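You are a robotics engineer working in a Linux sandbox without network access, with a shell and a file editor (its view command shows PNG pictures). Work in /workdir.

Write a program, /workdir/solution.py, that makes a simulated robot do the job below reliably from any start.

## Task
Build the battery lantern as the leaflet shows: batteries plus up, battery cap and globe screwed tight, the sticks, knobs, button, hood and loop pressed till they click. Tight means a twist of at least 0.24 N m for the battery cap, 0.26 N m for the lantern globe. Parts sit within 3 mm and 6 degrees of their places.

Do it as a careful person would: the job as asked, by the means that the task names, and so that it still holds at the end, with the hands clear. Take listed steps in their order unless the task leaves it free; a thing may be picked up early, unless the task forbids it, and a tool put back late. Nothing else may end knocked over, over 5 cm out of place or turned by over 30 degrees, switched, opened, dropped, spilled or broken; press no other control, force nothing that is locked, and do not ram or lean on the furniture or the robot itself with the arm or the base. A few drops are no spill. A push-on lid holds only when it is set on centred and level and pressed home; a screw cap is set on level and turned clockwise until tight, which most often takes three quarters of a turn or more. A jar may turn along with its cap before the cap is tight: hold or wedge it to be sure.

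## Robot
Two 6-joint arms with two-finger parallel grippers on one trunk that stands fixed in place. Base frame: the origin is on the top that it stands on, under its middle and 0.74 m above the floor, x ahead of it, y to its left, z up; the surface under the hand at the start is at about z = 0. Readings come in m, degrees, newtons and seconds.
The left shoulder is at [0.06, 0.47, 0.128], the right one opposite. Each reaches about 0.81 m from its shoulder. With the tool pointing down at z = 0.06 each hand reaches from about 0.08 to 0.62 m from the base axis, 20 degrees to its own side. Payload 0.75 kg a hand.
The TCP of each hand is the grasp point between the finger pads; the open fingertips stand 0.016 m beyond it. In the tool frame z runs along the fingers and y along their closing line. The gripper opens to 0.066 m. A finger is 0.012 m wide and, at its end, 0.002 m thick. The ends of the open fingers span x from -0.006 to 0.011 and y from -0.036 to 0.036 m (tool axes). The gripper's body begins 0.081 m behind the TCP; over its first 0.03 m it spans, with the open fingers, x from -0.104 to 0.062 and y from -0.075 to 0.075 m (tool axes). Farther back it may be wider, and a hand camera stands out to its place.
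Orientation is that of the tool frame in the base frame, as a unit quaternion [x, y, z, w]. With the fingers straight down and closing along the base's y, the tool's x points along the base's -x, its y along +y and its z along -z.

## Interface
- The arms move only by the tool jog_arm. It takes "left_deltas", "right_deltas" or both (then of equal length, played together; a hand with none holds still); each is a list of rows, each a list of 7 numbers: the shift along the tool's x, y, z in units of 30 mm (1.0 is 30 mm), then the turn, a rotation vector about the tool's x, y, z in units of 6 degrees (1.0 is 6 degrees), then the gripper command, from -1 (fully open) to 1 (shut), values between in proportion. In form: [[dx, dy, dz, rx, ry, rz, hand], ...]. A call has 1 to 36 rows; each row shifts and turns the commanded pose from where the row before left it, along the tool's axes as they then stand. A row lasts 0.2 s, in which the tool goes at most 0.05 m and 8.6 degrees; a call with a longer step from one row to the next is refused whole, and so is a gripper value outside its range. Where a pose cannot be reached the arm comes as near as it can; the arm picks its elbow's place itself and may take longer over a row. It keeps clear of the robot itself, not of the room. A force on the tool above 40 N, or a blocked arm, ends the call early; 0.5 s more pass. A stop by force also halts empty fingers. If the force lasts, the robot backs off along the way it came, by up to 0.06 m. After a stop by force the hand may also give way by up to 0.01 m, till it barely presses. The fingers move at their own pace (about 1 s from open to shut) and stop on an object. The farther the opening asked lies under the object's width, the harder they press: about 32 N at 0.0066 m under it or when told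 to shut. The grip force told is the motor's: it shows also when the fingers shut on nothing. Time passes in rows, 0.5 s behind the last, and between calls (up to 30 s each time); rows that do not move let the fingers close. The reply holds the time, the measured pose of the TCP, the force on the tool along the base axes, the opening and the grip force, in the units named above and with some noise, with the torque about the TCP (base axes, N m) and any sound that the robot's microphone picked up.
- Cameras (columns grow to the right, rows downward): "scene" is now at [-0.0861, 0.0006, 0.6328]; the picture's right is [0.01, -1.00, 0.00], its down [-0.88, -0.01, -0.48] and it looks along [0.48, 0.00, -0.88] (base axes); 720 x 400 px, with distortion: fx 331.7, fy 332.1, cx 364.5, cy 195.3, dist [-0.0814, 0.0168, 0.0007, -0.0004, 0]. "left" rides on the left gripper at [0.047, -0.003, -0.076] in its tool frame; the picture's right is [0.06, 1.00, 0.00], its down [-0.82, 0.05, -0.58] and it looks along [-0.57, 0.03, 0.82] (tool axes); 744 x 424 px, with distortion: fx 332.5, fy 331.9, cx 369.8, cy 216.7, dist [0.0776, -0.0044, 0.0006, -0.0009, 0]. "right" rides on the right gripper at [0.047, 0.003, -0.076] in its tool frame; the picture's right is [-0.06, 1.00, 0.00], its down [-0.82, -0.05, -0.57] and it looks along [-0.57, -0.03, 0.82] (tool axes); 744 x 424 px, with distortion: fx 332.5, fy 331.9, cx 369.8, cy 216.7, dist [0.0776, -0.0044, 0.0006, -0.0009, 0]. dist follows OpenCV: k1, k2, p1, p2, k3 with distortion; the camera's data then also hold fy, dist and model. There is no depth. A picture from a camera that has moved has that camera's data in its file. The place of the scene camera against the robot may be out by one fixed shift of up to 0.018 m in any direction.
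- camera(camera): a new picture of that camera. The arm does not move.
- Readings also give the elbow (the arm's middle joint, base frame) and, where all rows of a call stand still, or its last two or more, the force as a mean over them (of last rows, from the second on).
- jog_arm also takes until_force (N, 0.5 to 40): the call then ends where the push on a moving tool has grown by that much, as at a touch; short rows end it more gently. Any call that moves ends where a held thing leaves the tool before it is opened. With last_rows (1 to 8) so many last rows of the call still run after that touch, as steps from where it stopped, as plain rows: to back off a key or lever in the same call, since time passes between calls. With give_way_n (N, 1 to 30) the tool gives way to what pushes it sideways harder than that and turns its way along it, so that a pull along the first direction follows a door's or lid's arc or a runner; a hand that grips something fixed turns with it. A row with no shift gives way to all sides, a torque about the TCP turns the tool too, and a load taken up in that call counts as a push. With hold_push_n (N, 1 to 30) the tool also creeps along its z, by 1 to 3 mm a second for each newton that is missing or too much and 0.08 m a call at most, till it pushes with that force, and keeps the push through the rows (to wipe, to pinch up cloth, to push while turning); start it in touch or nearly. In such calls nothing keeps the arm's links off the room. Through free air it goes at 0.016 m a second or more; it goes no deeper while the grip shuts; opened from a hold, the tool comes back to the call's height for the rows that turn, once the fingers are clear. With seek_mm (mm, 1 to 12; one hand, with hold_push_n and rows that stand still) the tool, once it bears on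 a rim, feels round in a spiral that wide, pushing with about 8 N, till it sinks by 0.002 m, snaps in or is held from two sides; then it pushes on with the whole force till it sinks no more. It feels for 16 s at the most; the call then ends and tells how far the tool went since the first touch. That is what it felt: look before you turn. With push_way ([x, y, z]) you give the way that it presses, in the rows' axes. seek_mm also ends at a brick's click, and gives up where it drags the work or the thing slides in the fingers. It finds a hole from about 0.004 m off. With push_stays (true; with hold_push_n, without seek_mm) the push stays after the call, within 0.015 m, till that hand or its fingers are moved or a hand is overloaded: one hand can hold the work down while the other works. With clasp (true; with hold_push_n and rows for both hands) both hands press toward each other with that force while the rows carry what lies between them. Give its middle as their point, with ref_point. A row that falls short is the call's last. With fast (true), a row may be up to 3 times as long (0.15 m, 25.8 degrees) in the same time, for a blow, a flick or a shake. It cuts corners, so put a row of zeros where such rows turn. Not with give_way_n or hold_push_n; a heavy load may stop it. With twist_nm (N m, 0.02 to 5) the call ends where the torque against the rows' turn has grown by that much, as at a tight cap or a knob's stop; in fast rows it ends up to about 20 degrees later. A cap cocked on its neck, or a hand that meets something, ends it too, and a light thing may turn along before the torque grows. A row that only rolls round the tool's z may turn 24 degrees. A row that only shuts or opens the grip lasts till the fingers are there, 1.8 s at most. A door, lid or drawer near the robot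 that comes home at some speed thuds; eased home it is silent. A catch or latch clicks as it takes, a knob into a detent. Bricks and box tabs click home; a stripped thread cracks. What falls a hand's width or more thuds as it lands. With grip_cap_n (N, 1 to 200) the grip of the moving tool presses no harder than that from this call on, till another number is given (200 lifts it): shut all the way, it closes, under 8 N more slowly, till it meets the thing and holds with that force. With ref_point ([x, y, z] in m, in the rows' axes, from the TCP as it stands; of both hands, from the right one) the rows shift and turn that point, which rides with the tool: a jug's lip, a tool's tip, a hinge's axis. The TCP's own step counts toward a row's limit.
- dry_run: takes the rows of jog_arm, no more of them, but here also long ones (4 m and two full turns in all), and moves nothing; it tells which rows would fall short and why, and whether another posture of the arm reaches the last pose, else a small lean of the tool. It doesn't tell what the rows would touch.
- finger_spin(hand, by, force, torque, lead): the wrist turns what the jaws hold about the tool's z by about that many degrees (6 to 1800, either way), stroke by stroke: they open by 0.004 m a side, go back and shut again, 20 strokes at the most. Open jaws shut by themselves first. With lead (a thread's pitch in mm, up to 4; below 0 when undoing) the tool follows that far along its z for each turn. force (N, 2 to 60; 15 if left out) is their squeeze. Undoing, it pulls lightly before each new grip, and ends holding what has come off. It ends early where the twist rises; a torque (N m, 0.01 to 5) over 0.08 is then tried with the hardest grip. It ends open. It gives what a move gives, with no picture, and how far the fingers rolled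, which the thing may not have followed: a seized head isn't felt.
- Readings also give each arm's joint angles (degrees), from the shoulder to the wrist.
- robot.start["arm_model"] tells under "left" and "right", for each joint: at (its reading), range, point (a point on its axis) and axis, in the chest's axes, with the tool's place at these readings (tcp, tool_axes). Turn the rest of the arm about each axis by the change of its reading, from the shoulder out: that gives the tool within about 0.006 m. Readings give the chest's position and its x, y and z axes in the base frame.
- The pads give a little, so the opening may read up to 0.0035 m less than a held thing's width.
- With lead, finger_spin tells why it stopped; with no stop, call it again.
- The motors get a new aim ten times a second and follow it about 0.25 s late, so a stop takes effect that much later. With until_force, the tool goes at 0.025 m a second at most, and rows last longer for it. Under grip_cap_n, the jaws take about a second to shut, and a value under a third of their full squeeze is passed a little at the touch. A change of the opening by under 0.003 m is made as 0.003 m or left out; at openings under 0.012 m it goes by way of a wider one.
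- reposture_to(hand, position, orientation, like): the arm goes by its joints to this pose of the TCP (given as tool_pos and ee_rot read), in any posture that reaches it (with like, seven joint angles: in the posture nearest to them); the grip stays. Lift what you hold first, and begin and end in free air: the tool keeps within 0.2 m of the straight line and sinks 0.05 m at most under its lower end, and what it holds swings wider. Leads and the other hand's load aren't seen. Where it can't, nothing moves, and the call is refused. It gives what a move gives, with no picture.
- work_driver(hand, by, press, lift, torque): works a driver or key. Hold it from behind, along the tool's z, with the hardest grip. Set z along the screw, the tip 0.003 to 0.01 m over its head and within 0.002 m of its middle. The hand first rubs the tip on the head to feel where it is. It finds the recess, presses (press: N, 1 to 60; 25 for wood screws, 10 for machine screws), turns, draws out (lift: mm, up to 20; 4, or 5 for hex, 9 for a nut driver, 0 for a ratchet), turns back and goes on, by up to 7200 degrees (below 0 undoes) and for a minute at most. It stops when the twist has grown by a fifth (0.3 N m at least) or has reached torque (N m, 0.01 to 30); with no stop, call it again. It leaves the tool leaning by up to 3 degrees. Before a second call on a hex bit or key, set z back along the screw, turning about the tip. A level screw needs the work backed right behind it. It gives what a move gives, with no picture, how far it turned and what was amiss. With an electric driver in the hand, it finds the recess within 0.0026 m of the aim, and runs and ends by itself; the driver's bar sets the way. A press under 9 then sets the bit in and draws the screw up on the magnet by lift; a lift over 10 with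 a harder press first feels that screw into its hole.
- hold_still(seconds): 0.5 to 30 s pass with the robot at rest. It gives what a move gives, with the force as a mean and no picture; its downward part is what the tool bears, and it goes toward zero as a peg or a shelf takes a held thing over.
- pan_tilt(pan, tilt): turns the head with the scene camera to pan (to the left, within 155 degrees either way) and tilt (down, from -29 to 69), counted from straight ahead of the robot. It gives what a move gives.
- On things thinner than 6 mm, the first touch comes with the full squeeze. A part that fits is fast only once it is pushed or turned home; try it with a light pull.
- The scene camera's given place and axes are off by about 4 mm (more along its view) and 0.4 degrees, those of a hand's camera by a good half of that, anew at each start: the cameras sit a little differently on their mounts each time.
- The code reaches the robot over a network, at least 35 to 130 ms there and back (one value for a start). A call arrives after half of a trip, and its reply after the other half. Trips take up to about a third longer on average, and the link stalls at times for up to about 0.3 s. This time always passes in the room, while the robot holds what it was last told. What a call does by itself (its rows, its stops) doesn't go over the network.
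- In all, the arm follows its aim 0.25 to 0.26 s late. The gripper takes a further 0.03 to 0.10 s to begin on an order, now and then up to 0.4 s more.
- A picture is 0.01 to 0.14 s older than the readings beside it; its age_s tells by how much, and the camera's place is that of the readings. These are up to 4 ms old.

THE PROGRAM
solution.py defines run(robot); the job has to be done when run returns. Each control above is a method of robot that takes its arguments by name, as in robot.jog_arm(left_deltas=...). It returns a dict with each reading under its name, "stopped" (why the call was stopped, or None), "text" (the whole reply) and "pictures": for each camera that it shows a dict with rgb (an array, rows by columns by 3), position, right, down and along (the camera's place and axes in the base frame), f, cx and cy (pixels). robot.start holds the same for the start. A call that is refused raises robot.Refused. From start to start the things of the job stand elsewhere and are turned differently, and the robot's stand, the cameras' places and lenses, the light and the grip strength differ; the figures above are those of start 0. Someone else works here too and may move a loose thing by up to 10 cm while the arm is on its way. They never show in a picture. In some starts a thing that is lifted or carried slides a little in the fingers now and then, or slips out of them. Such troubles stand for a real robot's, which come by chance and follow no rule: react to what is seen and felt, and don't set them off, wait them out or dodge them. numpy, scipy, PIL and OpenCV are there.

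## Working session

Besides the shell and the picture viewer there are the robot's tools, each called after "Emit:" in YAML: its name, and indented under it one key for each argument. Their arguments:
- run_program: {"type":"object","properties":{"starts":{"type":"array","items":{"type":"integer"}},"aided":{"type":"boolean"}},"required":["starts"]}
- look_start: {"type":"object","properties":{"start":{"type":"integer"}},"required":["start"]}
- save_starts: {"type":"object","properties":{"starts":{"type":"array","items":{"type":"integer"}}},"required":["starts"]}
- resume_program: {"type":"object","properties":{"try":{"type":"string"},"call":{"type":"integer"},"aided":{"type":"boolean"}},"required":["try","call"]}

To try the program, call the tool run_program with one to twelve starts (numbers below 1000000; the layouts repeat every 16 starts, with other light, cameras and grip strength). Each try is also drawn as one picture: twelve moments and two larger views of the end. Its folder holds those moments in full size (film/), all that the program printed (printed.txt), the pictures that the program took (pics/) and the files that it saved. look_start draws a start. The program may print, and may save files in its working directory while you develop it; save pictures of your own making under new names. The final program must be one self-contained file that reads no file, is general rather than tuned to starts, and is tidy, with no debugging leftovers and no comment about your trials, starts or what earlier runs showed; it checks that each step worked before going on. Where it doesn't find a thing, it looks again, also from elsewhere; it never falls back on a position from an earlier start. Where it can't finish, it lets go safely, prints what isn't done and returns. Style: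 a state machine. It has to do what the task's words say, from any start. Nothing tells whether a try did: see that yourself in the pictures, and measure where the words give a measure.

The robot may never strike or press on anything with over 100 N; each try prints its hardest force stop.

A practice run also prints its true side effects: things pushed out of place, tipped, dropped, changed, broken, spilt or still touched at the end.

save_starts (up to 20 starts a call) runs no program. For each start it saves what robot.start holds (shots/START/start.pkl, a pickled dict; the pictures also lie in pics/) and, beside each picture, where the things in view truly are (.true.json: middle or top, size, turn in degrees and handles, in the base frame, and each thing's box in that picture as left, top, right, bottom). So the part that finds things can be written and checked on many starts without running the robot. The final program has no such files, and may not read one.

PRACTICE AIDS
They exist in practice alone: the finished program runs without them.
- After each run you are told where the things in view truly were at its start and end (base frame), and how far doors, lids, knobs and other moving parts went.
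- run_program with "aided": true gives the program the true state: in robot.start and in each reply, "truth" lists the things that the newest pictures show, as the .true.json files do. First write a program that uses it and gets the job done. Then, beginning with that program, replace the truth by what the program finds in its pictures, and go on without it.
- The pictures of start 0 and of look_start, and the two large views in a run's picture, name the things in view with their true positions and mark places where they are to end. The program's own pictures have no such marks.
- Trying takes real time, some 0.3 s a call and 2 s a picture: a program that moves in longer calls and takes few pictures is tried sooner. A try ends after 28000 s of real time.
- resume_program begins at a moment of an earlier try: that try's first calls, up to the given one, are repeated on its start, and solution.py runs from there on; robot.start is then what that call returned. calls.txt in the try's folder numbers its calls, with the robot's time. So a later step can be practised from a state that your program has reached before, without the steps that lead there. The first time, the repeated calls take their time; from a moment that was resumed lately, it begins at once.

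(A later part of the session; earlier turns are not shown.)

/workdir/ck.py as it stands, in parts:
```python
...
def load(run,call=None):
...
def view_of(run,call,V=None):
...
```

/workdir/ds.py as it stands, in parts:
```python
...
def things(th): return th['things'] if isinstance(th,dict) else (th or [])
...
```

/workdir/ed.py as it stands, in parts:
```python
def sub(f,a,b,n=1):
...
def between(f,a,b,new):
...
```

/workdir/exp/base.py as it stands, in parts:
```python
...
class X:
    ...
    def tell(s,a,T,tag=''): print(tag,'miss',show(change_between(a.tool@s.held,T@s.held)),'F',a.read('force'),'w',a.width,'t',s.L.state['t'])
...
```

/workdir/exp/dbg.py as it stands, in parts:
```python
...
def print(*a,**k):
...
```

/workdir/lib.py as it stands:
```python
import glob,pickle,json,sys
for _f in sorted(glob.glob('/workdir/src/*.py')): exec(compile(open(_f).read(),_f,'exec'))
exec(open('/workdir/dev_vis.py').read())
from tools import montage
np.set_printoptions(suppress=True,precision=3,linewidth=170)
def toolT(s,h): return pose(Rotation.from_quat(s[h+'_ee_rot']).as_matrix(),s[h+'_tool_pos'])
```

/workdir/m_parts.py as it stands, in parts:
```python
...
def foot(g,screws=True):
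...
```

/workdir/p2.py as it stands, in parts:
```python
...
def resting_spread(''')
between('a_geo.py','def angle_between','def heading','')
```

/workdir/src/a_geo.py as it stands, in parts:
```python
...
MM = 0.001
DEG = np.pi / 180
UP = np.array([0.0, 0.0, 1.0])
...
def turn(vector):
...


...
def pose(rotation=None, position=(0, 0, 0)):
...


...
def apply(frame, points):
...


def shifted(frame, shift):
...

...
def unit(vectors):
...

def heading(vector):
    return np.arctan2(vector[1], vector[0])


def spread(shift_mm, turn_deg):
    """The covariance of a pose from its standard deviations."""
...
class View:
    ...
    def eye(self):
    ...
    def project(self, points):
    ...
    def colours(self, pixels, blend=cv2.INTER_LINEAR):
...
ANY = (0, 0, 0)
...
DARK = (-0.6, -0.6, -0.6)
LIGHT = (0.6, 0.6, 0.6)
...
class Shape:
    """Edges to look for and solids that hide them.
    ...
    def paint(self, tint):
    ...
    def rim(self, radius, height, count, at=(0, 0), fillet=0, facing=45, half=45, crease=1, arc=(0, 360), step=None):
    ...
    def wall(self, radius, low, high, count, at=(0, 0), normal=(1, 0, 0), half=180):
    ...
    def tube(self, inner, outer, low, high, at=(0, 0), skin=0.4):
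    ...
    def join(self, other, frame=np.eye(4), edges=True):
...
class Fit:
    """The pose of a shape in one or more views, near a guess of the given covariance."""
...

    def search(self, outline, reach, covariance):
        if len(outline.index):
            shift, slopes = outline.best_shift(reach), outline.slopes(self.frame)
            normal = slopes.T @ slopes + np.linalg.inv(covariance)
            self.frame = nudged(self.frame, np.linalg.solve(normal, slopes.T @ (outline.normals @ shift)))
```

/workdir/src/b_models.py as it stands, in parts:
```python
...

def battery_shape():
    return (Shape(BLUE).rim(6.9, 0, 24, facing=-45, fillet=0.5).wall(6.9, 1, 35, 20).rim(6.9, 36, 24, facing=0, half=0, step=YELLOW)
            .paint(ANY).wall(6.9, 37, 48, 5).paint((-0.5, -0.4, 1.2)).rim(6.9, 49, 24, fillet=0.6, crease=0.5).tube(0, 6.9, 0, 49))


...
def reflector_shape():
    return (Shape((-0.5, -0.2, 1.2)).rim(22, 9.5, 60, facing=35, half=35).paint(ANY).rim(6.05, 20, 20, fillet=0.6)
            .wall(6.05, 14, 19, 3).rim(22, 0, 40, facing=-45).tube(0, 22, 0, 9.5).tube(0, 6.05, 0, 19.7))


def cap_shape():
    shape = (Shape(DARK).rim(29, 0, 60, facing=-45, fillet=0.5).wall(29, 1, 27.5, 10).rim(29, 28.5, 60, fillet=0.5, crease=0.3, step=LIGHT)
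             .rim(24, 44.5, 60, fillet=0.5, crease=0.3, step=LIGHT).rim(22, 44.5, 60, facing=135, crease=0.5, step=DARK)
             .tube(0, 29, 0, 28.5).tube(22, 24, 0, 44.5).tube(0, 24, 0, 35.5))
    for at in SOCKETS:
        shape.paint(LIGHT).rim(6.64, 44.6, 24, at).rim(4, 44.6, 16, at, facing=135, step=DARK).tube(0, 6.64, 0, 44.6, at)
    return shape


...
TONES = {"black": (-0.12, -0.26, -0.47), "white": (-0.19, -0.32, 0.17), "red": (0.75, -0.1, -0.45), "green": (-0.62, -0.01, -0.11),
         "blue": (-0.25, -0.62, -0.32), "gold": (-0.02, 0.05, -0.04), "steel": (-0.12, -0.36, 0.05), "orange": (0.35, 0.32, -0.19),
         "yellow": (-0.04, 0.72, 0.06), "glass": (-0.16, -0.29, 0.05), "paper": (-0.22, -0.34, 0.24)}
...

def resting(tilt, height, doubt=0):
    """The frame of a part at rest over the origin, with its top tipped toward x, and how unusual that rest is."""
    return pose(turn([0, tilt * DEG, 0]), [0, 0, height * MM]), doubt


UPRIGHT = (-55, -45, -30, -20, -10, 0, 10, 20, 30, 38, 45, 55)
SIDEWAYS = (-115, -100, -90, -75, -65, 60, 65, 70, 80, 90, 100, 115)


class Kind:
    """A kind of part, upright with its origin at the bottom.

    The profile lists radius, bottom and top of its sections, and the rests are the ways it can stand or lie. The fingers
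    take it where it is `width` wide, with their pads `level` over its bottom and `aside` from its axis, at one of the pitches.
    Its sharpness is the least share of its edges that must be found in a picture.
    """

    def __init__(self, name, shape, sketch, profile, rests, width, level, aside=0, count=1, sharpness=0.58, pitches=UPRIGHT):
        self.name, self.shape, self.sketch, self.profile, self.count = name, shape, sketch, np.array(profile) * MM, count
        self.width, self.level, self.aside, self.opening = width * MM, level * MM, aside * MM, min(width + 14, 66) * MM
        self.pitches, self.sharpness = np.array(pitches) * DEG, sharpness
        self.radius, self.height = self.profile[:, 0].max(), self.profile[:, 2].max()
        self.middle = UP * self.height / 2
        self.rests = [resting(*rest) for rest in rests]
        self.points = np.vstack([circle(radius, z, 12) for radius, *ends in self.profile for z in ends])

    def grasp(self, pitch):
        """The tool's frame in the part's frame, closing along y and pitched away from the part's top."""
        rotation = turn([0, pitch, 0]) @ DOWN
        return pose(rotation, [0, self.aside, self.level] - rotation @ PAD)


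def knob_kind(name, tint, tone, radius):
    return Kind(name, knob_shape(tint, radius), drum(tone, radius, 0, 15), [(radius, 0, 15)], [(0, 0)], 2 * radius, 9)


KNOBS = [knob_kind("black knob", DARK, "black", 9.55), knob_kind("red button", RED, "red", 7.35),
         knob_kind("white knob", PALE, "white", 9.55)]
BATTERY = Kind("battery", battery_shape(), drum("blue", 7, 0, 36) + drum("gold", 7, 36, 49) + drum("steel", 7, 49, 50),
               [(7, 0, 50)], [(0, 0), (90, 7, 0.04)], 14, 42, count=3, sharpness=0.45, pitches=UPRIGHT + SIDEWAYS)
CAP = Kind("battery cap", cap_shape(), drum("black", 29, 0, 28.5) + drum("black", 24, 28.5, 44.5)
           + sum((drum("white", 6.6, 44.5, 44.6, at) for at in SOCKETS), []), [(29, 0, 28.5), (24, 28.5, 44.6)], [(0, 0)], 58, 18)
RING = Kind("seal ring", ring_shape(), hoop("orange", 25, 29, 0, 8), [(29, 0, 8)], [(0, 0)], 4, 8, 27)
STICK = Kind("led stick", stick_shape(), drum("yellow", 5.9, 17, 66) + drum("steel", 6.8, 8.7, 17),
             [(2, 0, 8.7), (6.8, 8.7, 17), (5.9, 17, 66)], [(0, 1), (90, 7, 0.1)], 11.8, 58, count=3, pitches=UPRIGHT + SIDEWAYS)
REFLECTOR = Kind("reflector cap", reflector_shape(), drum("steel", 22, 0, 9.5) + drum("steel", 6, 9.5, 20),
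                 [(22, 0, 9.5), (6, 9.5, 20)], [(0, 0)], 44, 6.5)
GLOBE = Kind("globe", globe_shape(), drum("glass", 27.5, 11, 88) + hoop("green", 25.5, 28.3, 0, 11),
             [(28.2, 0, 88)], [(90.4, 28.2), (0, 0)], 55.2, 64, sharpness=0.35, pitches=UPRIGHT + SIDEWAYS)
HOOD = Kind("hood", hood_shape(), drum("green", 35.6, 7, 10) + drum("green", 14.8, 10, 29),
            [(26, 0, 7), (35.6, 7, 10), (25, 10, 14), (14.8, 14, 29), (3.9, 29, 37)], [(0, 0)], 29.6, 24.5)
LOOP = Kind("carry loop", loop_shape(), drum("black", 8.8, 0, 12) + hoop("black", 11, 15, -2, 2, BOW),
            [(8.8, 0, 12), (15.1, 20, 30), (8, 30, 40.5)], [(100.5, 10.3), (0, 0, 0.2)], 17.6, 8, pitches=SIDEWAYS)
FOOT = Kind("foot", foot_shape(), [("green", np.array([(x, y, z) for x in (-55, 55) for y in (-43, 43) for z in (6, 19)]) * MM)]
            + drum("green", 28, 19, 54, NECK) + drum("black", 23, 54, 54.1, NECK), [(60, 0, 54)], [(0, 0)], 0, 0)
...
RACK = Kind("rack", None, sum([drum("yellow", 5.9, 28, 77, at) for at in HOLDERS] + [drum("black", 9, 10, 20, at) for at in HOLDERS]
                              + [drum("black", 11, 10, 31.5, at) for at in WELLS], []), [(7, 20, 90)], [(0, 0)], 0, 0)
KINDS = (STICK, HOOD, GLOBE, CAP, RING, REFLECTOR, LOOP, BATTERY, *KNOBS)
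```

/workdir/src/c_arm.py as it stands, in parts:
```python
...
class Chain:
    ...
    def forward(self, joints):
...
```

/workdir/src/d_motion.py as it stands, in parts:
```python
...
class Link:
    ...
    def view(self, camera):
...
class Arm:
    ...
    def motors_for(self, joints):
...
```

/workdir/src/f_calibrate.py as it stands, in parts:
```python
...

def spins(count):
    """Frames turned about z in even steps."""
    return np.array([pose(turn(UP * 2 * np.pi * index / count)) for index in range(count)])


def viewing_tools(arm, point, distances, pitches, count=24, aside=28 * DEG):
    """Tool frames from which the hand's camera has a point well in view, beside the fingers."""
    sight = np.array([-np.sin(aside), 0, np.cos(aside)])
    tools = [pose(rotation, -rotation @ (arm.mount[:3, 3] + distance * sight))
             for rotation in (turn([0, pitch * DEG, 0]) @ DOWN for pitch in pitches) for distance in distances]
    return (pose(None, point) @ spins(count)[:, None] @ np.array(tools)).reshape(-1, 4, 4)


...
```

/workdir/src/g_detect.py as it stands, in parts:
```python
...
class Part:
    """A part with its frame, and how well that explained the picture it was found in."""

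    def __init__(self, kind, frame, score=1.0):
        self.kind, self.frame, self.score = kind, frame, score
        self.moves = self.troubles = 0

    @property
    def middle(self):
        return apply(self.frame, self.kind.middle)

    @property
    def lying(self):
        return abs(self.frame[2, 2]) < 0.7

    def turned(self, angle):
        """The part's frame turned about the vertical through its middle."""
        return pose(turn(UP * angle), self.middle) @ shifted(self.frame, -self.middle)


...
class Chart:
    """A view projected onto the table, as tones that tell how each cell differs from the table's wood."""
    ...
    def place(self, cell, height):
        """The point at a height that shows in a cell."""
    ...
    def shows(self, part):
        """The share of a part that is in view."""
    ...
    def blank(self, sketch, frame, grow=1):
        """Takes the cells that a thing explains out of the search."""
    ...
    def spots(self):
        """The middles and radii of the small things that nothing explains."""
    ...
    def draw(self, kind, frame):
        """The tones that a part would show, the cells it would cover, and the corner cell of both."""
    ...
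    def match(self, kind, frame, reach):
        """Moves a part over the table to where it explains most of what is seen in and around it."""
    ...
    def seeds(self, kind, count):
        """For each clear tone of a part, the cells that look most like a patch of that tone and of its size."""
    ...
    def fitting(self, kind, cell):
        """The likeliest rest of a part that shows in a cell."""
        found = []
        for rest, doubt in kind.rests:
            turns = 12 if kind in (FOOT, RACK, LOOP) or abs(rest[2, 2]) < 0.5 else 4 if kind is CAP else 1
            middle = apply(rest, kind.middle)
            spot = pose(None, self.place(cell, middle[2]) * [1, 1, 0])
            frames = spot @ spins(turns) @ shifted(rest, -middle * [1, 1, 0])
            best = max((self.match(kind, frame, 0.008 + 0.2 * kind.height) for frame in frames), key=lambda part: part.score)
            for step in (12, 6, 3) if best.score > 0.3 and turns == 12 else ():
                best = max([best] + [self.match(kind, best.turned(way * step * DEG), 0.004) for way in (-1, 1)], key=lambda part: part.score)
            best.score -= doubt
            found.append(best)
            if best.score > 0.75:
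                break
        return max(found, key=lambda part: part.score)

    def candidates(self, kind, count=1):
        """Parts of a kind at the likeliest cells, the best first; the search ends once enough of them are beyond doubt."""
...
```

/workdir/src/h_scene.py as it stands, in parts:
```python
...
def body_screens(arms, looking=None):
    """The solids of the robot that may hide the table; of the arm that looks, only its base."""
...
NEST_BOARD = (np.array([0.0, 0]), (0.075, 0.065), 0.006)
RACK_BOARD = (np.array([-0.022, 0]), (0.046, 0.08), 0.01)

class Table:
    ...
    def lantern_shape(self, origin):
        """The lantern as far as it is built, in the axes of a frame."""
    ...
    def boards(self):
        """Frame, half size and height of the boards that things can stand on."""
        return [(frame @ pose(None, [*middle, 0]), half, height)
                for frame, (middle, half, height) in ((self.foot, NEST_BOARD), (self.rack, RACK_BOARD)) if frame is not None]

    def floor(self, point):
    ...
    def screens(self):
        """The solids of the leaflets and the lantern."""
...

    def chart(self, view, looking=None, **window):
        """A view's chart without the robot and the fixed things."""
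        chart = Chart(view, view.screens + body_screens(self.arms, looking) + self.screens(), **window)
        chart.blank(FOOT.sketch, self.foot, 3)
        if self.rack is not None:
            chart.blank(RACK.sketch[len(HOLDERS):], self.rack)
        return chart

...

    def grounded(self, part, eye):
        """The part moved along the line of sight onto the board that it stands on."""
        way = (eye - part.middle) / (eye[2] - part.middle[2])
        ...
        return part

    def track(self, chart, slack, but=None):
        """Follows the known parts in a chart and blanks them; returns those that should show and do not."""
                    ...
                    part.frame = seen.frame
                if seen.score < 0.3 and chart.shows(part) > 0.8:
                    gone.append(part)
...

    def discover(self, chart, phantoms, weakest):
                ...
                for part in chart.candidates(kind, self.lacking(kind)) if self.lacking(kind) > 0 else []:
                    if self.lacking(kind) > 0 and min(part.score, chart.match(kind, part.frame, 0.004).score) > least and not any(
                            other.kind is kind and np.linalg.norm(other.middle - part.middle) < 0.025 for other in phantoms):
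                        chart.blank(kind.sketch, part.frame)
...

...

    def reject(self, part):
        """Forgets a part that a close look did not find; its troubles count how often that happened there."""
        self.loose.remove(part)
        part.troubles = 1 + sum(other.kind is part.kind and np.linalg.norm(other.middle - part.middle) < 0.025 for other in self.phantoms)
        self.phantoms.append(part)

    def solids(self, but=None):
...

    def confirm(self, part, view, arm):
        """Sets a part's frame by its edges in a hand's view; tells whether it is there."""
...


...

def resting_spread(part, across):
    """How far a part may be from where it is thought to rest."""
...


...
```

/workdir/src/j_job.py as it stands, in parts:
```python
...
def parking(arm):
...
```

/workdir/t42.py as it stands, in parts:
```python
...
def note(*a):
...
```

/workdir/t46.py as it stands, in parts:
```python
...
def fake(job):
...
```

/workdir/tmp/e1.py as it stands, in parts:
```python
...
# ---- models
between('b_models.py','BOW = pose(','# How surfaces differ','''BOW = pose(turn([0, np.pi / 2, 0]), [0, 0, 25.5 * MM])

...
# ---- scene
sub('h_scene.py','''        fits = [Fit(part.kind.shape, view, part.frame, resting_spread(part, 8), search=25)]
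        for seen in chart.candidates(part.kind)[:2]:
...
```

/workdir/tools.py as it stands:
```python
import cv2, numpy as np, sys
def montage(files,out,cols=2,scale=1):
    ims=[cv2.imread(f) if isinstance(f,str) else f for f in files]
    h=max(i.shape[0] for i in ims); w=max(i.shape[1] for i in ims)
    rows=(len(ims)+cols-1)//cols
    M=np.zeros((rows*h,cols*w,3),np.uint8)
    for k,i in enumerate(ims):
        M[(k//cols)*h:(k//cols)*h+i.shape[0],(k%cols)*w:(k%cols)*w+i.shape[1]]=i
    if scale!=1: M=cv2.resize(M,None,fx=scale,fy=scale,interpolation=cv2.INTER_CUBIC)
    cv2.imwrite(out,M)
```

View /workdir/tmp/m.png

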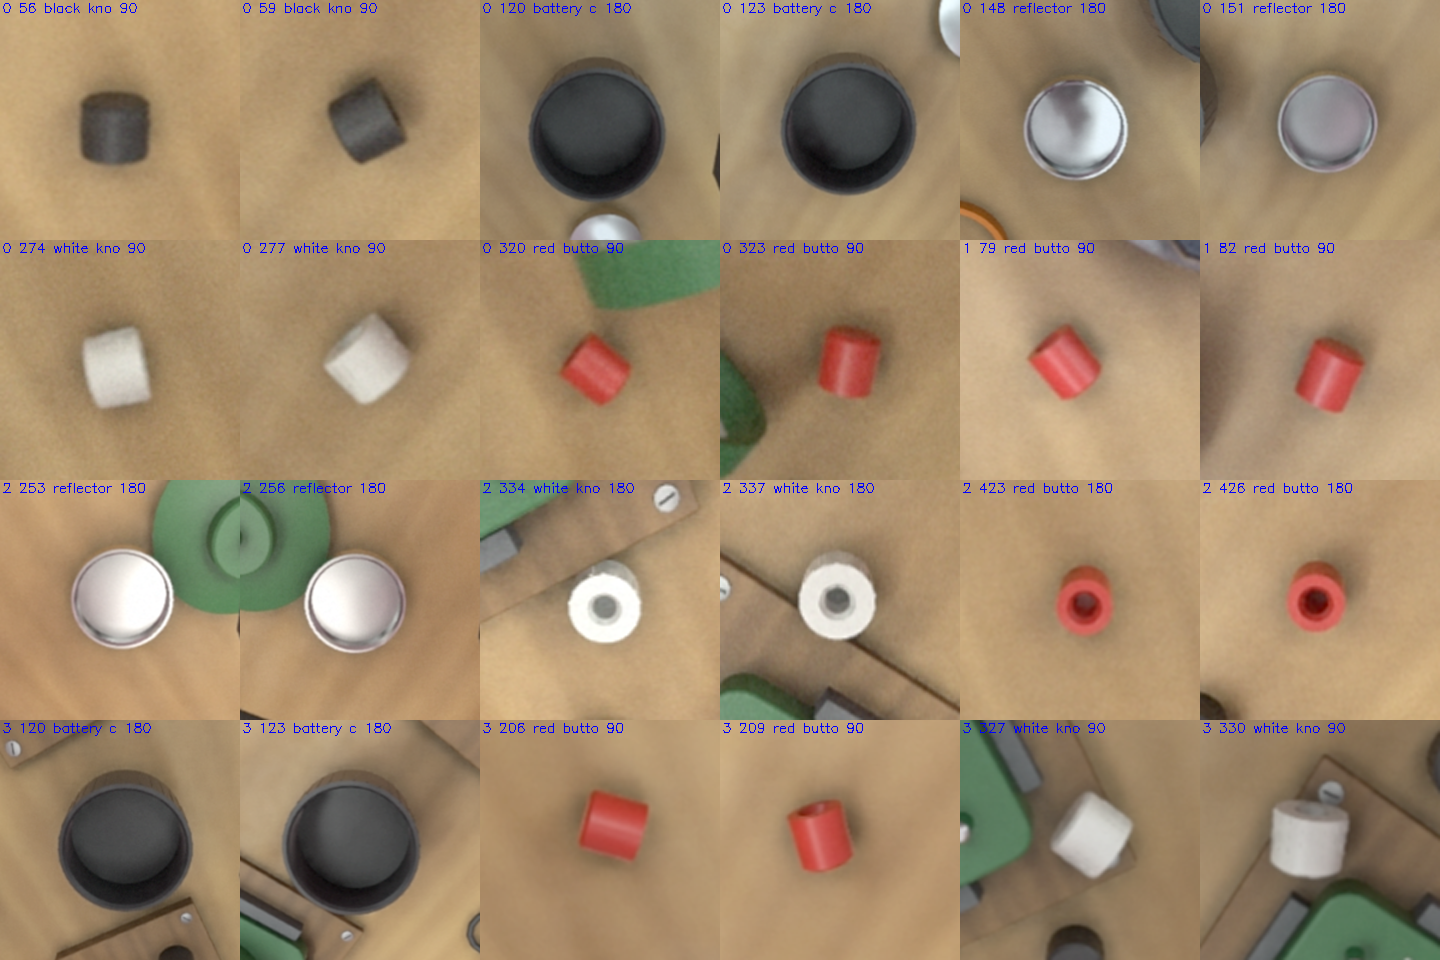

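```bash
cd /workdir && cat > t52.py <<'EOF'
import lib,t46
from t46 import *
job,V=load('031_start48',659); fake(job); t=job.table
for a in job.arms:
    T=a.chain.forward(a.motors_for(parking(a))); job.link.state[a.side+'_tool_pos']=T[:3,3]; job.link.state[a.side+'_ee_rot']=Rotation.from_matrix(T[:3,:3]).as_quat()
ims=[]
for c in (659,661,663,666,669):
    v=view_of('031_start48',c,V)
    if c<665: v.frame=shifted(v.frame,job.head_shift)
    ch=Chart(v,v.screens,middle=(0.21,-0.13),half=(0.13,0.13))
    F=pose(None,[0.207,-0.125,0])
    best=ch.match(GLOBE,F,0.03); print(c,best.score,best.frame[:3,3])
    fit=Fit(GLOBE.shape,v,best.frame,resting_spread(best,8),search=25); print('  fit',fit.quality,fit.frame[:3,3])
    tones,cover,corner=ch.draw(GLOBE,fit.frame)
    w=ch.plain[corner[0]:corner[0]+cover.shape[0],corner[1]:corner[1]+cover.shape[1],:3]
    if w.shape==tones.shape:
        for n in('glass','green'):
            m=np.linalg.norm(tones-TONES[n],axis=-1)<0.08
            print('  ',n,m.sum(),np.median(w[m],0) if m.any() else '',w[m].std(0) if m.any() else '')
    print('  cands',[(round(p.score,2),p.middle.round(3),p.lying) for p in ch.candidates(GLOBE)[:2]])
    ims.append(cv2.resize(np.clip(128+200*ch.plain[::-1,::-1,:3],0,255).astype(np.uint8),(390,390)))
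montage(ims,'tmp/m.png',3,1.0)
EOF
python t52.py
```

```text
659 -0.5378177762031555 [ 0.19  -0.119  0.   ]
  fit 0.5694259870873564 [ 0.189 -0.118  0.001]
   glass 1274 [-0.055 -0.102 -0.058] [0.06  0.06  0.093]
   green 21 [-0.375  0.126 -0.351] [0.037 0.094 0.078]
  cands [(0.25, array([ 0.334, -0.063,  0.028]), np.True_), (0.18, array([ 0.28 , -0.052,  0.028]), np.True_)]
661 -0.34443196654319763 [ 0.188 -0.119  0.   ]
  fit 0.5954479094920335 [ 0.188 -0.118  0.001]
   glass 1330 [-0.057 -0.102 -0.053] [0.07  0.062 0.094]
   green 21 [-0.449  0.155 -0.408] [0.052 0.088 0.076]
  cands [(0.28, array([0.307, 0.015, 0.028]), np.True_), (0.26, array([ 0.334, -0.065,  0.028]), np.True_)]
663 -0.5739789605140686 [ 0.19  -0.118  0.   ]
  fit 0.5220869990217465 [ 0.19  -0.118  0.001]
   glass 1259 [-0.056 -0.102 -0.056] [0.061 0.062 0.092]
   green 15 [-0.381  0.123 -0.349] [0.049 0.091 0.068]
  cands [(0.27, array([ 0.334, -0.065,  0.028]), np.True_), (0.19, array([ 0.303, -0.081,  0.028]), np.True_)]
666 -1.0437005758285522 [ 0.182 -0.117  0.   ]
  fit 0.5190179258534463 [ 0.189 -0.119  0.001]
   glass 1562 [-0.029 -0.034 -0.023] [0.068 0.056 0.099]
   green 0  
  cands [(-0.38, array([ 0.161, -0.087,  0.028]), np.True_), (-0.82, array([ 0.182, -0.095,  0.028]), np.True_)]
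669 0.2064124345779419 [ 0.19  -0.117  0.   ]
  fit 0.5052858505805184 [ 0.187 -0.117  0.002]
   glass 2080 [-0.096 -0.185 -0.059] [0.067 0.067 0.061]
   green 23 [-0.509  0.126 -0.402] [0.056 0.032 0.04 ]
  cands [(0.33, array([ 0.219, -0.095,  0.028]), np.True_), (0.22, array([ 0.264, -0.054,  0.028]), np.True_)]
```

View /workdir/tmp/m.png

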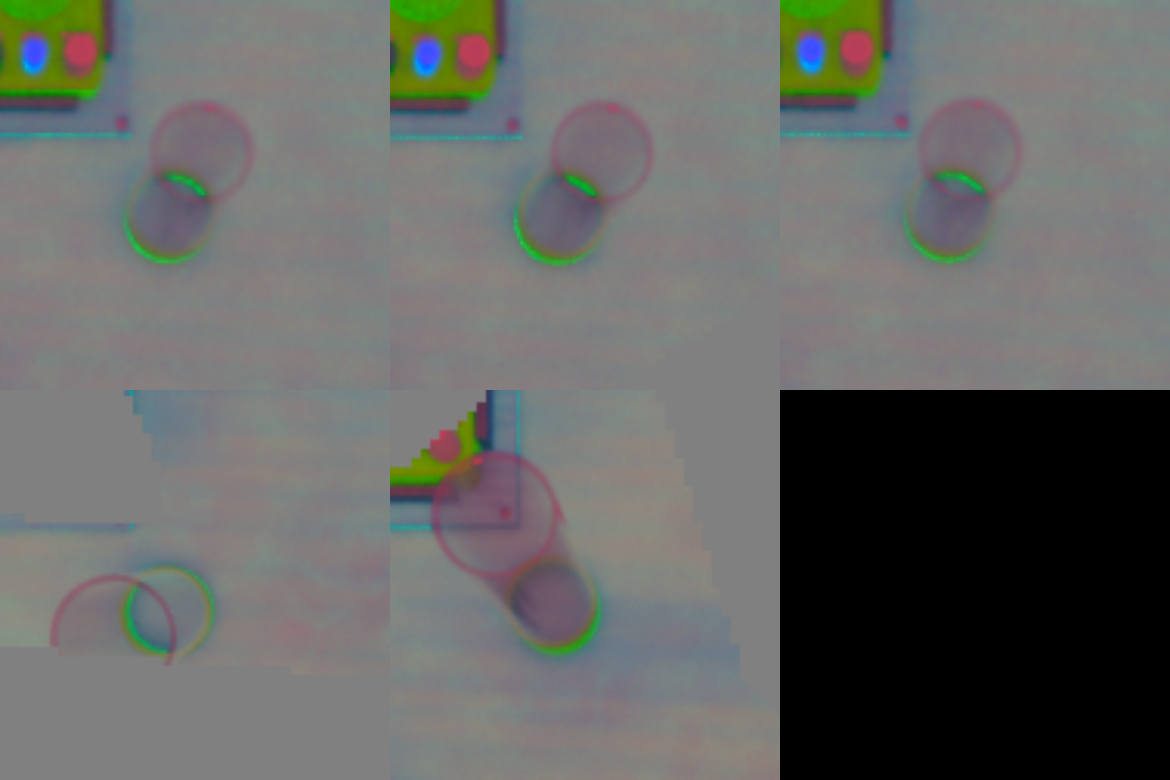

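```bash
cd /workdir && for r in runs/031_*; do awk -v R=${r: -2} '/^[0-9]+ t=/{s=$1" "$4" "$5" "$6} /^   seat /{ if ($2<0.42) print R, s, "|", substr($0,1,95)}' $r/log.txt; done; cat runs/031_*/log.txt | awk '/^[0-9]+ t=/{s=$5$6} /^   hover /{n[s]++; q[s]=q[s]" "$2} END{for(k in n) print k, q[k]}' | python -c "
import sys,numpy as np
for l in sys.stdin:
    a=l.split(); print(a[0],np.percentile(list(map(float,a[1:])),[0,10,50,100]).round(2))"
```

```text
48 208 examine battery  |    seat 0.0 0 [0. 0. 0. 0. 0. 0.] [1.8 1.8 0.3]
49 637 aim hood  |    seat 0.4 704 [ 1.1  1.   0.1 -0.4 -0.2  0.3] [0.16 0.09 0.23]
51 859 aim hood  |    seat 0.4 564 [ 0.1 -0.4  0.3 -0.1 -0.3  0.1] [0.09 0.12 0.17]
52 412 examine led stick |    seat 0.0 0 [0. 0. 0. 0. 0. 0.] [1.8 1.8 0.3]
56 687 aim hood  |    seat 0.38 334 [-0.3 -0.2  0.2 -0.1 -0.4 -0. ] [0.1  0.21 0.25]
56 736 aim carry loop |    seat 0.4 443 [ 0.2  1.8 -0.   0.1  0.2 -0. ] [0.09 0.17 0.24]
56 772 examine carry loop |    seat 0.0 0 [0. 0. 0. 0. 0. 0.] [1.8 1.8 0.3]
57 120 aim white knob |    seat 0.22 241 [ 0.5  0.2 -0.2 -0.1 -0.   0.1] [0.1  0.12 0.21]
57 135 examine white knob |    seat 0.16 318 [ 0.4  0.3 -0.2 -0.1 -0.1  0.1] [0.11 0.14 0.22]
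57 135 examine white knob |    seat 0.2 403 [ 0.8  0.8 -0.2 -0.1 -0.  -0. ] [0.11 0.12 0.2 ]
58 824 aim carry loop |    seat 0.16 439 [ 1.9  1.   0.1 -0.4  0.4  0. ] [0.12 0.16 0.28]
58 840 examine carry loop |    seat 0.3 596 [ 1.5  1.2  0.  -0.2  0.3 -0. ] [0.14 0.13 0.25]
58 866 examine carry loop |    seat 0.13 103 [-1.6  1.6  0.   0.   0.   0. ] [0.16 0.24 0.3 ]
59 892 aim hood  |    seat 0.4 757 [ 1.7  0.5 -0.2  0.2  0.1  0.4] [0.15 0.08 0.2 ]
61 751 aim hood  |    seat 0.37 640 [-0.5 -1.   0.5  0.5 -0.5 -0. ] [0.1  0.13 0.18]
61 808 poke carry loop |    seat 0.41 253 [-1.7 -2.1 -0.   0.7 -0.6 -0.1] [0.12 0.13 0.27]
63 703 aim hood  |    seat 0.4 600 [ 0.1  2.1 -0.2 -0.4 -0.4  0.1] [0.18 0.08 0.23]
battery [0.43 0.61 0.72 0.88]
redbutton [0.8  0.8  0.86 0.94]
sealring [0.   0.91 0.94 0.96]
whiteknob [0.77 0.86 0.91 0.98]
blackknob [0.79 0.8  0.83 0.93]
ledstick [0.9  0.94 0.99 1.  ]
carryloop [0.8  0.82 0.88 0.93]
globe [0.23 0.27 0.33 0.85]
hood [0.06 0.68 0.72 0.78]
reflectorcap [0.81 0.82 0.89 0.98]
batterycap [0.7  0.71 0.74 0.78]
```

```bash
cd /workdir && python - <<'EOF'
from ed import *
# shapes
sub('b_models.py','''def battery_shape():''','''KNOB_HOLE = Shape(DARK).rim(4.4, 15, 24, facing=90, half=0)


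def battery_shape():''')
sub('b_models.py','''.wall(6.05, 14, 19, 3).rim(22, 0, 40, facing=-45).tube''','''.wall(6.05, 14, 19, 3).rim(22, 0, 40, facing=-45).rim(20.4, 0, 30, facing=-90, half=0).tube''')
sub('b_models.py','''        shape.paint(LIGHT).rim(6.64, 44.6, 24, at).rim(4, 44.6, 16, at, facing=135, step=DARK).tube(0, 6.64, 0, 44.6, at)
    return shape
''','''        shape.paint(LIGHT).rim(6.64, 44.6, 24, at).rim(4, 44.6, 16, at, facing=135, step=DARK).tube(0, 6.64, 0, 44.6, at)
    return shape.paint(ANY).rim(26.5, 0, 40, facing=-90, half=0)
''')
between('b_models.py','def resting(','class Kind:','''def resting(tilt, height, doubt=0):
    """The frame of a part at rest over the origin, with its top tipped toward x, and how unusual that rest is."""
    return pose(turn([0, tilt * DEG, 0]), [0, 0, height * MM]), doubt


FALLEN = 1
UPRIGHT = (-55, -45, -30, -20, -10, 0, 10, 20, 30, 38, 45, 55)
SIDEWAYS = (-115, -100, -90, -75, -65, 60, 65, 70, 80, 90, 100, 115)
ALL_ROUND = (*UPRIGHT, *SIDEWAYS, -150, -135, -125, 120, 125, 135, 150)


''')
sub('b_models.py','''The profile lists radius, bottom and top of its sections, and the rests are the ways it can stand or lie. The fingers
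    take it where''','''The profile lists radius, bottom and top of its sections, and the rests are the ways it can stand or lie; those marked
    FALLEN come only after a mishap, and are told from the others by their edges alone. The fingers
    take it where''')
sub('b_models.py','sharpness=0.58, pitches=UPRIGHT):','sharpness=0.58, pitches=ALL_ROUND):')
sub('b_models.py','''    def grasp(self, pitch):''','''    def placings(self, rest):
        """Frames of a rest with the part's middle over the origin, turned in every way that looks different."""
        turns = 12 if self in (FOOT, RACK, LOOP) or abs(rest[2, 2]) < 0.95 else 4 if self is CAP else 1
        return spins(turns) @ shifted(rest, -apply(rest, self.middle) * [1, 1, 0])

    def grasp(self, pitch):''')
sub('b_models.py','''[(radius, 0, 15)], [(0, 0)], 2 * radius, 9)''','''[(radius, 0, 15)],
                [(0, 0), (90, radius, FALLEN)], 2 * radius, 9)''')
sub('b_models.py','''[(0, 0), (90, 7, 0.04)], 14, 42, count=3, sharpness=0.45, pitches=UPRIGHT + SIDEWAYS)''','''[(0, 0), (90, 7, 0.04), (180, 50, FALLEN)], 14, 42, count=3, sharpness=0.45)''')
sub('b_models.py','''[(29, 0, 28.5), (24, 28.5, 44.6)], [(0, 0)], 58, 18)''','''[(29, 0, 28.5), (24, 28.5, 44.6)],
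           [(0, 0), (90, 29, FALLEN), (107.3, 36.2, FALLEN), (180, 44.6, FALLEN)], 58, 18)''')
sub('b_models.py','''[(29, 0, 8)], [(0, 0)], 4, 8, 27)''','''[(29, 0, 8)], [(0, 0)], 4, 8, 27, pitches=UPRIGHT)''')
sub('b_models.py','''11.8, 58, count=3, pitches=UPRIGHT + SIDEWAYS)''','''11.8, 58, count=3)''')
sub('b_models.py','''[(22, 0, 9.5), (6, 9.5, 20)], [(0, 0)], 44, 6.5)''','''[(22, 0, 9.5), (6, 9.5, 20)], [(0, 0), (146.6, 20, FALLEN), (180, 20, FALLEN)], 44, 6.5)''')
sub('b_models.py','''[(90.4, 28.2), (0, 0)], 55.2, 64, sharpness=0.35, pitches=UPRIGHT + SIDEWAYS)''','''[(90.4, 28.2), (0, 0, FALLEN), (180, 88, FALLEN)], 55.2, 64, sharpness=0.35)''')
sub('b_models.py','''(3.9, 29, 37)], [(0, 0)], 29.6, 24.5)''','''(3.9, 29, 37)], [(0, 0)], 29.6, 24.5, pitches=UPRIGHT)''')
# spins to geo
between('f_calibrate.py','def spins(','def viewing_tools(','')
sub('a_geo.py','def heading(','''def spins(count):
    """Frames turned about z in even steps."""
    return np.array([pose(turn(UP * 2 * np.pi * index / count)) for index in range(count)])


def heading(''')
between('g_detect.py','''        for rest, doubt in kind.rests:
            turns''','''            best.score -= doubt''','''        for rest, doubt in (rest for rest in kind.rests if rest[1] < FALLEN):
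            frames = pose(None, self.place(cell, apply(rest, kind.middle)[2]) * [1, 1, 0]) @ kind.placings(rest)
            best = max((self.match(kind, frame, 0.008 + 0.2 * kind.height) for frame in frames), key=lambda part: part.score)
            for step in (12, 6, 3) if best.score > 0.3 and len(frames) == 12 else ():
                best = max([best] + [self.match(kind, best.turned(way * step * DEG), 0.004) for way in (-1, 1)], key=lambda part: part.score)
''')
sub('g_detect.py','''    def turned(self, angle):''','''    @property
    def plain(self):
        """Whether the part rests in one of the ways that a chart can tell."""
        return any(doubt < FALLEN and abs(rest[2, 2] - self.frame[2, 2]) < 0.15 for rest, doubt in self.kind.rests)

    def turned(self, angle):''')
# table
sub('h_scene.py','''RACK_BOARD = ''','''FOOT_TOP = (np.array([0.0, 0]), (0.052, 0.04), 0.0193)
RACK_BOARD = ''')
sub('h_scene.py','''                for frame, (middle, half, height) in ((self.foot, NEST_BOARD), (self.rack, RACK_BOARD)) if frame is not None]''',
'''                for frame, (middle, half, height) in ((self.foot, NEST_BOARD), (self.foot, FOOT_TOP), (self.rack, RACK_BOARD)) if frame is not None]''')
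sub('h_scene.py','''    def chart(self, view, looking=None, **window):
        """A view's chart without the robot and the fixed things."""
        chart = Chart(view, view.screens + body_screens(self.arms, looking) + self.screens(), **window)
        chart.blank(FOOT.sketch, self.foot, 3)
''','''    def chart(self, view, looking=None, with_foot=False, **window):
        """A view's chart without the robot and the fixed things."""
        chart = Chart(view, view.screens + body_screens(self.arms, looking) + self.screens(), **window)
        chart.blank(FOOT.sketch[with_foot:], self.foot, 0 if with_foot else 3)
''')
between('h_scene.py','    def grounded(self','    def track(self','''    def groundings(self, kind, frame, eye):
        """A frame on the table moved along the line of sight onto each board that it may stand on, the highest first."""
        middle = apply(frame, kind.middle)
        way = (eye - middle) / (eye[2] - middle[2])
        heights = sorted((height for _, _, height in self.boards() if self.floor(middle + way * height) >= height), reverse=True)
        return [shifted(frame, way * height) for height in heights + [0] if self.floor(middle + way * height) <= height] or [frame]

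    def grounded(self, part, eye):
        part.frame = self.groundings(part.kind, part.frame, eye)[0]
        return part

''')
sub('h_scene.py','if seen.score < 0.3 and chart.shows(part) > 0.8:','if seen.score < 0.3 and part.plain and chart.shows(part) > 0.8:')
between('h_scene.py','    def confirm(self','def resting_spread(','''    def any_rest(self, kind, point, view):
        """The best fit of a part that shows near a point, in whichever way it may rest or lean there."""
        reach = int(view.focal[0] * (0.3 * kind.radius + 0.3 * kind.height) / np.linalg.norm(point - view.eye)) + 6
        fits = []
        for rest, _ in kind.rests:
            spot = point + (view.eye - point) * (apply(rest, kind.middle)[2] - point[2]) / (view.eye[2] - point[2])
            for frame in pose(None, spot * [1, 1, 0]) @ kind.placings(rest):
                for frame in self.groundings(kind, frame, view.eye):
                    fits.append(Fit(kind.shape, view, frame, resting_spread(Part(kind, frame), 8), search=reach, scales=(5, 4, 3, 2, 1.5, 1, 1)))
        fits = sorted(fits, key=lambda fit: -fit.merit)[:3]
        fits = [Fit(kind.shape, view, fit.frame, resting_spread(Part(kind, fit.frame), 3)) for fit in fits]
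        leaning = [Fit(kind.shape, view, fit.frame, spread(4, 10), scales=(6, 5, 4, 3, 2, 1.5, 1, 1)) for fit in fits]
        return max(fits + leaning, key=lambda fit: fit.merit - 0.1 * (fit in leaning))

    def hunt(self, kind, view, arm, spot):
        """Adds a part of the kind if its edges show in a hand's view, however it has fallen, on the table or on the foot."""
        chart = self.chart(view, arm, with_foot=True, middle=spot, half=(0.2, 0.2))
        self.track(chart, np.inf)
        view.screens = view.screens + self.solids() + self.lantern_shape(np.eye(4)).solids
        points = [chart.place(cell, 0.01) for cell in chart.seeds(kind, 3)] + [middle + 0.02 * UP for middle, _ in chart.spots()][:4]
        for fit in sorted((self.any_rest(kind, point, view) for point in points), key=lambda fit: -fit.merit):
            part = Part(kind, fit.frame)
            note("hunt", fit.quality, fit.count, part.middle, fit.frame[2, 2])
            if fit.merit > kind.sharpness + 0.08 and not self.haunted(part, self.phantoms):
                self.loose.append(part)
                return

    def confirm(self, part, view, arm, fallen):
        """Sets a part's frame by its edges in a hand's view; tells whether it is there."""
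        kind, chart = part.kind, self.chart(view, arm, middle=part.middle, half=(0.24, 0.24))
        self.track(chart, 0, part)
        view.screens = view.screens + self.solids(part)
        twins = [other.middle for other in self.loose if other.kind is kind and other is not part]
        guesses = [(part, 8, 25)] + [(self.grounded(seen, view.eye), 3, 0) for seen in chart.candidates(kind)[:2]
                                     if seen.score > 0.34 and all(np.linalg.norm(seen.middle - middle) > 0.02 for middle in twins)]
        best = max((Fit(kind.shape, view, guess.frame @ pose(turn(UP * roll * DEG)), resting_spread(guess, across), search=reach)
                    for guess, across, reach in guesses for roll in ((0, 16, -16) if kind is LOOP else (0,))), key=lambda fit: fit.quality)
        note("confirm", best.quality, best.count, best.frame[2, 2])
        if fallen or best.quality < kind.sharpness:
            for guess, _, _ in guesses[:2]:
                other = self.any_rest(kind, guess.middle, view)
                note("other", other.quality, other.count, other.frame[2, 2])
                best = other if other.merit > max(best.merit, kind.sharpness) + 0.08 else best
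        if best.quality > kind.sharpness:
            part.frame = right_way_round(kind, best.frame, view)
        return best.quality > kind.sharpness


def goldenness(view, frame):
    """How yellow a picture is where a lying battery's plus end would be."""
    axis = apply(frame, np.linspace(0.038, 0.047, 8)[:, None] * UP)
    aside = unit(np.cross(view.eye - axis[0], frame[:3, 2]))
    skin = axis[:, None] + np.linspace(-3, 3, 5)[:, None] * MM * aside + 6 * MM * np.cross(frame[:3, 2], aside)
    return np.median(np.log(view.colours(view.project(skin.reshape(-1, 3))) + 12) @ [-1, 2, -1])


def right_way_round(kind, frame, view):
    """The frame of a lying battery or of a knob, turned end for end if its golden end or its hole shows that it must be."""
    facing = unit(view.eye - frame[:3, 3]) @ frame[:3, 2]
    reverse = frame @ pose(turn([np.pi, 0, 0]), UP * (0.036 if kind is BATTERY else kind.height))
    if kind is BATTERY and abs(frame[2, 2]) < 0.7 and abs(facing) < 0.7 and goldenness(view, reverse) > goldenness(view, frame):
        return Fit(kind.shape, view, reverse, resting_spread(Part(kind, reverse), 3)).frame
    if kind in KNOBS and abs(facing) > 0.6:
        top_seen, hole_seen = (frame, reverse) if facing > 0 else (reverse, frame)
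        hole = Fit(KNOB_HOLE, view, top_seen, spread(0.4, 0.5), scales=(1.5, 1, 1))
        note("hole", hole.quality, hole.count, facing)
        if hole.count > 12:
            return hole_seen if hole.quality > 0.5 else top_seen
    return frame


''')
sub('h_scene.py','''.score) > least and not any(
                            other.kind is kind and np.linalg.norm(other.middle - part.middle) < 0.025 for other in phantoms):''','''.score) > least and not self.haunted(part, phantoms):''')
sub('h_scene.py','''    def reject(self, part):''','''    @staticmethod
    def haunted(part, phantoms):
        """How many times a part like this one was wrongly believed to be there."""
        return sum(other.kind is part.kind and np.linalg.norm(other.middle - part.middle) < 0.025 for other in phantoms)

    def reject(self, part):''')
sub('h_scene.py','''1 + sum(other.kind is part.kind and np.linalg.norm(other.middle - part.middle) < 0.025 for other in self.phantoms)''','1 + self.haunted(part, self.phantoms)')
sub('a_geo.py','''    def search(self, outline, reach, covariance):''','''    @property
    def merit(self):
        """The quality, marked down where few edges were in view."""
        return self.quality * min(self.count / 40, 1)

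    def search(self, outline, reach, covariance):''')
EOF
cat > t53.py <<'EOF'
import lib,t46,time
from t46 import *
N=[]; lib.note=lambda *a:N.append(' '.join(str(np.round(x,2)) if not isinstance(x,str) else x for x in a))
K={k.name:k for k in KINDS}
for r in sorted(glob.glob('runs/032_*')):
    r=r[5:]; D=pickle.load(open(f'runs/{r}/drops.pkl','rb')); job,V=load(r); hand={x['call']:x['side'] for x in V}
    for c,name,tr in D:
        if c in hand and tr:
            job,V=load(r); job.held=None; fake(job); t=job.table; t.loose=[]; kind=K[name]; arm=[a for a in job.arms if a.side==hand[c]][0]
            p=np.array(tr[0]['centre']); part=Part(kind,pose(None,p*[1,1,0]+[0.003,-0.003,0])); t.loose=[part]; N.clear(); t0=time.time()
            ok=t.confirm(part,view_of(r,c,V),arm,True)
            print(r[-1],c,name,tr[0]['tilt'],ok,'tilt %.0f'%(np.arccos(part.frame[2,2])/DEG),((part.middle-p)*1e3).round(1),'%.1fs'%(time.time()-t0),' | '.join(N))
            t.loose=[]; N.clear(); t0=time.time(); t.hunt(kind,view_of(r,c,V),arm,p)
            print('      hunt',[((q.middle-p)*1e3).round(1) for q in t.loose],'%.1fs'%(time.time()-t0),' | '.join(N))
EOF
python t53.py
```

```text
0 56 black knob 90 True tilt 90 [ 2.3  1.5 -1.5] 2.6s confirm 0.6 74 1.0 | other 0.9 76 -0.0 | other 0.9 76 -0.0
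      hunt [array([ 2.3,  1.5, -1.2])] 7.0s hunt 0.9 76 [0.16 0.14 0.01] -0.0
0 59 black knob 90 True tilt 90 [ 2.3  0.4 -1.1] 2.3s confirm 0.54 74 1.0 | other 0.84 75 -0.0 | other 0.84 75 -0.0
      hunt [array([ 2.3,  0.4, -1.1])] 5.5s hunt 0.84 75 [0.16 0.14 0.01] -0.0
0 120 battery cap 180 True tilt 180 [3.  1.3 0.1] 13.4s confirm 0.26 323 1.0 | other 0.68 139 -1.0 | other 0.68 139 -1.0
      hunt [array([3. , 1.3, 0.1])] 45.7s hunt 0.68 139 [ 0.24 -0.22  0.02] -1.0
0 123 battery cap 180 True tilt 179 [2.9 1.4 0.1] 12.7s confirm 0.26 322 1.0 | other 0.73 139 -1.0 | other 0.74 139 -1.0
      hunt [array([2.9, 1.4, 0.1])] 32.4s hunt 0.74 139 [ 0.24 -0.22  0.02] -1.0
0 148 reflector cap 180 True tilt 147 [3.6 4.1 1. ] 3.4s confirm 0.55 101 1.0 | other 0.87 93 -0.84 | other 0.85 93 -0.84
      hunt [array([3.6, 4.1, 1. ])] 11.6s hunt 0.87 93 [ 0.31 -0.2   0.01] -0.84
0 151 reflector cap 180 True tilt 147 [ 5.4 -0.2  0.6] 4.0s confirm 0.51 101 1.0 | other 0.9 93 -0.84 | other 0.9 93 -0.84
      hunt [array([ 5.4, -0.2,  0.6])] 4.0s hunt 0.9 93 [ 0.32 -0.2   0.01] -0.84
0 274 white knob 90 True tilt 88 [1.6 1.4 1.6] 2.8s confirm 0.29 74 1.0 | other 0.96 76 0.03 | other 0.96 76 0.03
      hunt [array([1.6, 1.5, 1.5])] 7.1s hunt 0.96 76 [0.21 0.18 0.01] 0.03
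0 277 white knob 90 True tilt 90 [1.5 1.3 0.4] 2.3s confirm 0.45 74 1.0 | other 0.88 75 -0.01 | other 0.88 75 -0.01
      hunt [array([1.5, 1.3, 0.5])] 7.6s hunt 0.88 75 [0.21 0.18 0.01] -0.01
0 320 red button 90 True tilt 90 [ 2.6  2.2 -1. ] 2.0s confirm 0.33 75 1.0 | other 0.89 76 -0.01 | other 0.89 76 -0.01
      hunt [array([ 2.7,  2.2, -1.1])] 5.7s hunt 0.89 76 [0.24 0.08 0.01] -0.01
0 323 red button 90 True tilt 89 [ 2.3  1.  -0.8] 2.1s confirm 0.52 75 1.0 | other 0.91 75 0.01 | other 0.91 75 0.01
      hunt [array([ 2.3,  1. , -0.8])] 6.3s hunt 0.91 75 [0.24 0.08 0.01] 0.01
1 79 red button 90 True tilt 90 [ 4.2 -1.  -0.7] 2.4s confirm 0.41 74 1.0 | other 0.92 75 0.0 | other 0.92 75 0.0
      hunt [array([ 4.2, -1. , -0.7])] 4.4s hunt 0.92 75 [0.08 0.05 0.01] 0.0
1 82 red button 90 True tilt 90 [ 4.4 -1.6  0. ] 2.8s confirm 0.46 74 1.0 | other 0.9 76 0.01 | other 0.9 76 0.01
      hunt [array([ 4.4, -1.6,  0. ])] 8.0s hunt 0.9 76 [0.08 0.05 0.01] 0.01
2 253 reflector cap 180 True tilt 147 [ 0.7  0.5 -1. ] 3.1s confirm 0.57 101 1.0 | other 0.86 93 -0.84 | other 0.87 93 -0.83
      hunt [array([-1.4,  1.9, -0.8])] 4.3s hunt 0.86 93 [ 0.39 -0.44  0.01] -0.84
2 256 reflector cap 180 True tilt 147 [-1.7 -4.  -0.2] 2.9s confirm 0.58 101 1.0 | other 0.85 93 -0.84 | other 0.85 93 -0.84
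      hunt [array([-1.7, -4. , -0.2])] 5.3s hunt 0.85 93 [ 0.39 -0.44  0.01] -0.84
2 334 white knob 180 True tilt 176 [-1.4  1.   1.3] 1.9s confirm 0.81 74 1.0 | other 0.93 73 1.0 | other 0.93 73 1.0 | hole 1.0 24 0.97
      hunt [array([-1.4,  1. ,  1.3])] 8.5s hunt 0.93 73 [0.27 0.15 0.01] 1.0
2 337 white knob 180 True tilt 180 [-1.1  0.6  0.2] 1.9s confirm 0.92 73 1.0 | other 0.93 73 1.0 | other 0.93 73 1.0 | hole 0.92 24 0.97
      hunt [array([-1.2,  0.7,  0.5])] 7.7s hunt 0.93 73 [0.27 0.15 0.01] 1.0
2 423 red button 180 True tilt 180 [-1.2  0.7  0.4] 1.8s confirm 0.92 74 1.0 | other 0.92 74 1.0 | other 0.92 75 1.0 | hole 1.0 24 0.96
      hunt [array([-1.3,  0.5,  1. ])] 6.1s hunt 0.92 74 [0.25 0.25 0.01] 1.0
2 426 red button 180 True tilt 180 [-1.3  0.4  0.7] 2.0s confirm 0.93 74 1.0 | other 0.94 74 1.0 | other 0.94 74 1.0 | hole 1.0 24 0.96
      hunt [array([-1.4,  0.6,  1.4])] 5.2s hunt 0.94 74 [0.25 0.25 0.01] 1.0
3 120 battery cap 180 False tilt 0 [ 3.  -3.  -0.7] 10.4s confirm 0.22 323 1.0 | other 0.63 141 -1.0 | other 0.63 141 -1.0
      hunt [] 42.1s hunt 0.63 141 [0.35 0.08 0.02] -1.0 | hunt 0.57 52 [0.35 0.01 0.03] -0.01 | hunt 0.52 324 [0.38 0.19 0.04] -0.01 | hunt 0.39 189 [0.39 0.18 0.04] 0.04 | hunt 0.35 327 [0.41 0.21 0.04] -0.32 | hunt 0.33 148 [0.53 0.21 0.03] -0.26 | hunt 0.3 176 [0.53 0.2  0.03] 0.06 | hunt 0.3 62 [0.2  0.14 0.03] 0.02
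3 123 battery cap 180 True tilt 180 [-2.9 -1.   0.8] 11.9s confirm 0.26 322 1.0 | other 0.72 140 -1.0 | other 0.74 140 -1.0
      hunt [array([-2.9, -1.1,  0.8])] 15.5s hunt 0.74 140 [0.35 0.08 0.02] -1.0
3 206 red button 90 True tilt 88 [-5.  -1.2  0.5] 2.2s confirm 0.38 74 1.0 | other 1.0 75 0.03 | other 1.0 75 0.03
      hunt [array([-5. , -1.3,  0.5])] 7.1s hunt 1.0 75 [ 0.27 -0.29  0.01] 0.03
3 209 red button 90 True tilt 90 [-5.2 -1.4 -0.7] 2.2s confirm 0.55 75 1.0 | other 0.91 75 0.0 | other 0.91 75 0.0
      hunt [array([-5.2, -1.4, -0.6])] 3.8s hunt 0.91 75 [ 0.27 -0.29  0.01] 0.0
3 327 white knob 90 True tilt 89 [-3.4 -0.5  0.9] 2.6s confirm 0.48 74 1.0 | other 0.88 75 0.01 | other 0.89 75 0.01
      hunt [array([-3.4, -0.5,  0.9])] 7.9s hunt 0.89 75 [0.24 0.02 0.02] 0.01
3 330 white knob 90 True tilt 90 [-2.7 -1.3  0.6] 2.3s confirm 0.49 73 1.0 | other 0.95 75 0.01 | other 0.34 76 -0.01
      hunt [array([-2.7, -1.3,  0.6])] 9.4s hunt 0.95 75 [0.24 0.02 0.02] 0.01
```

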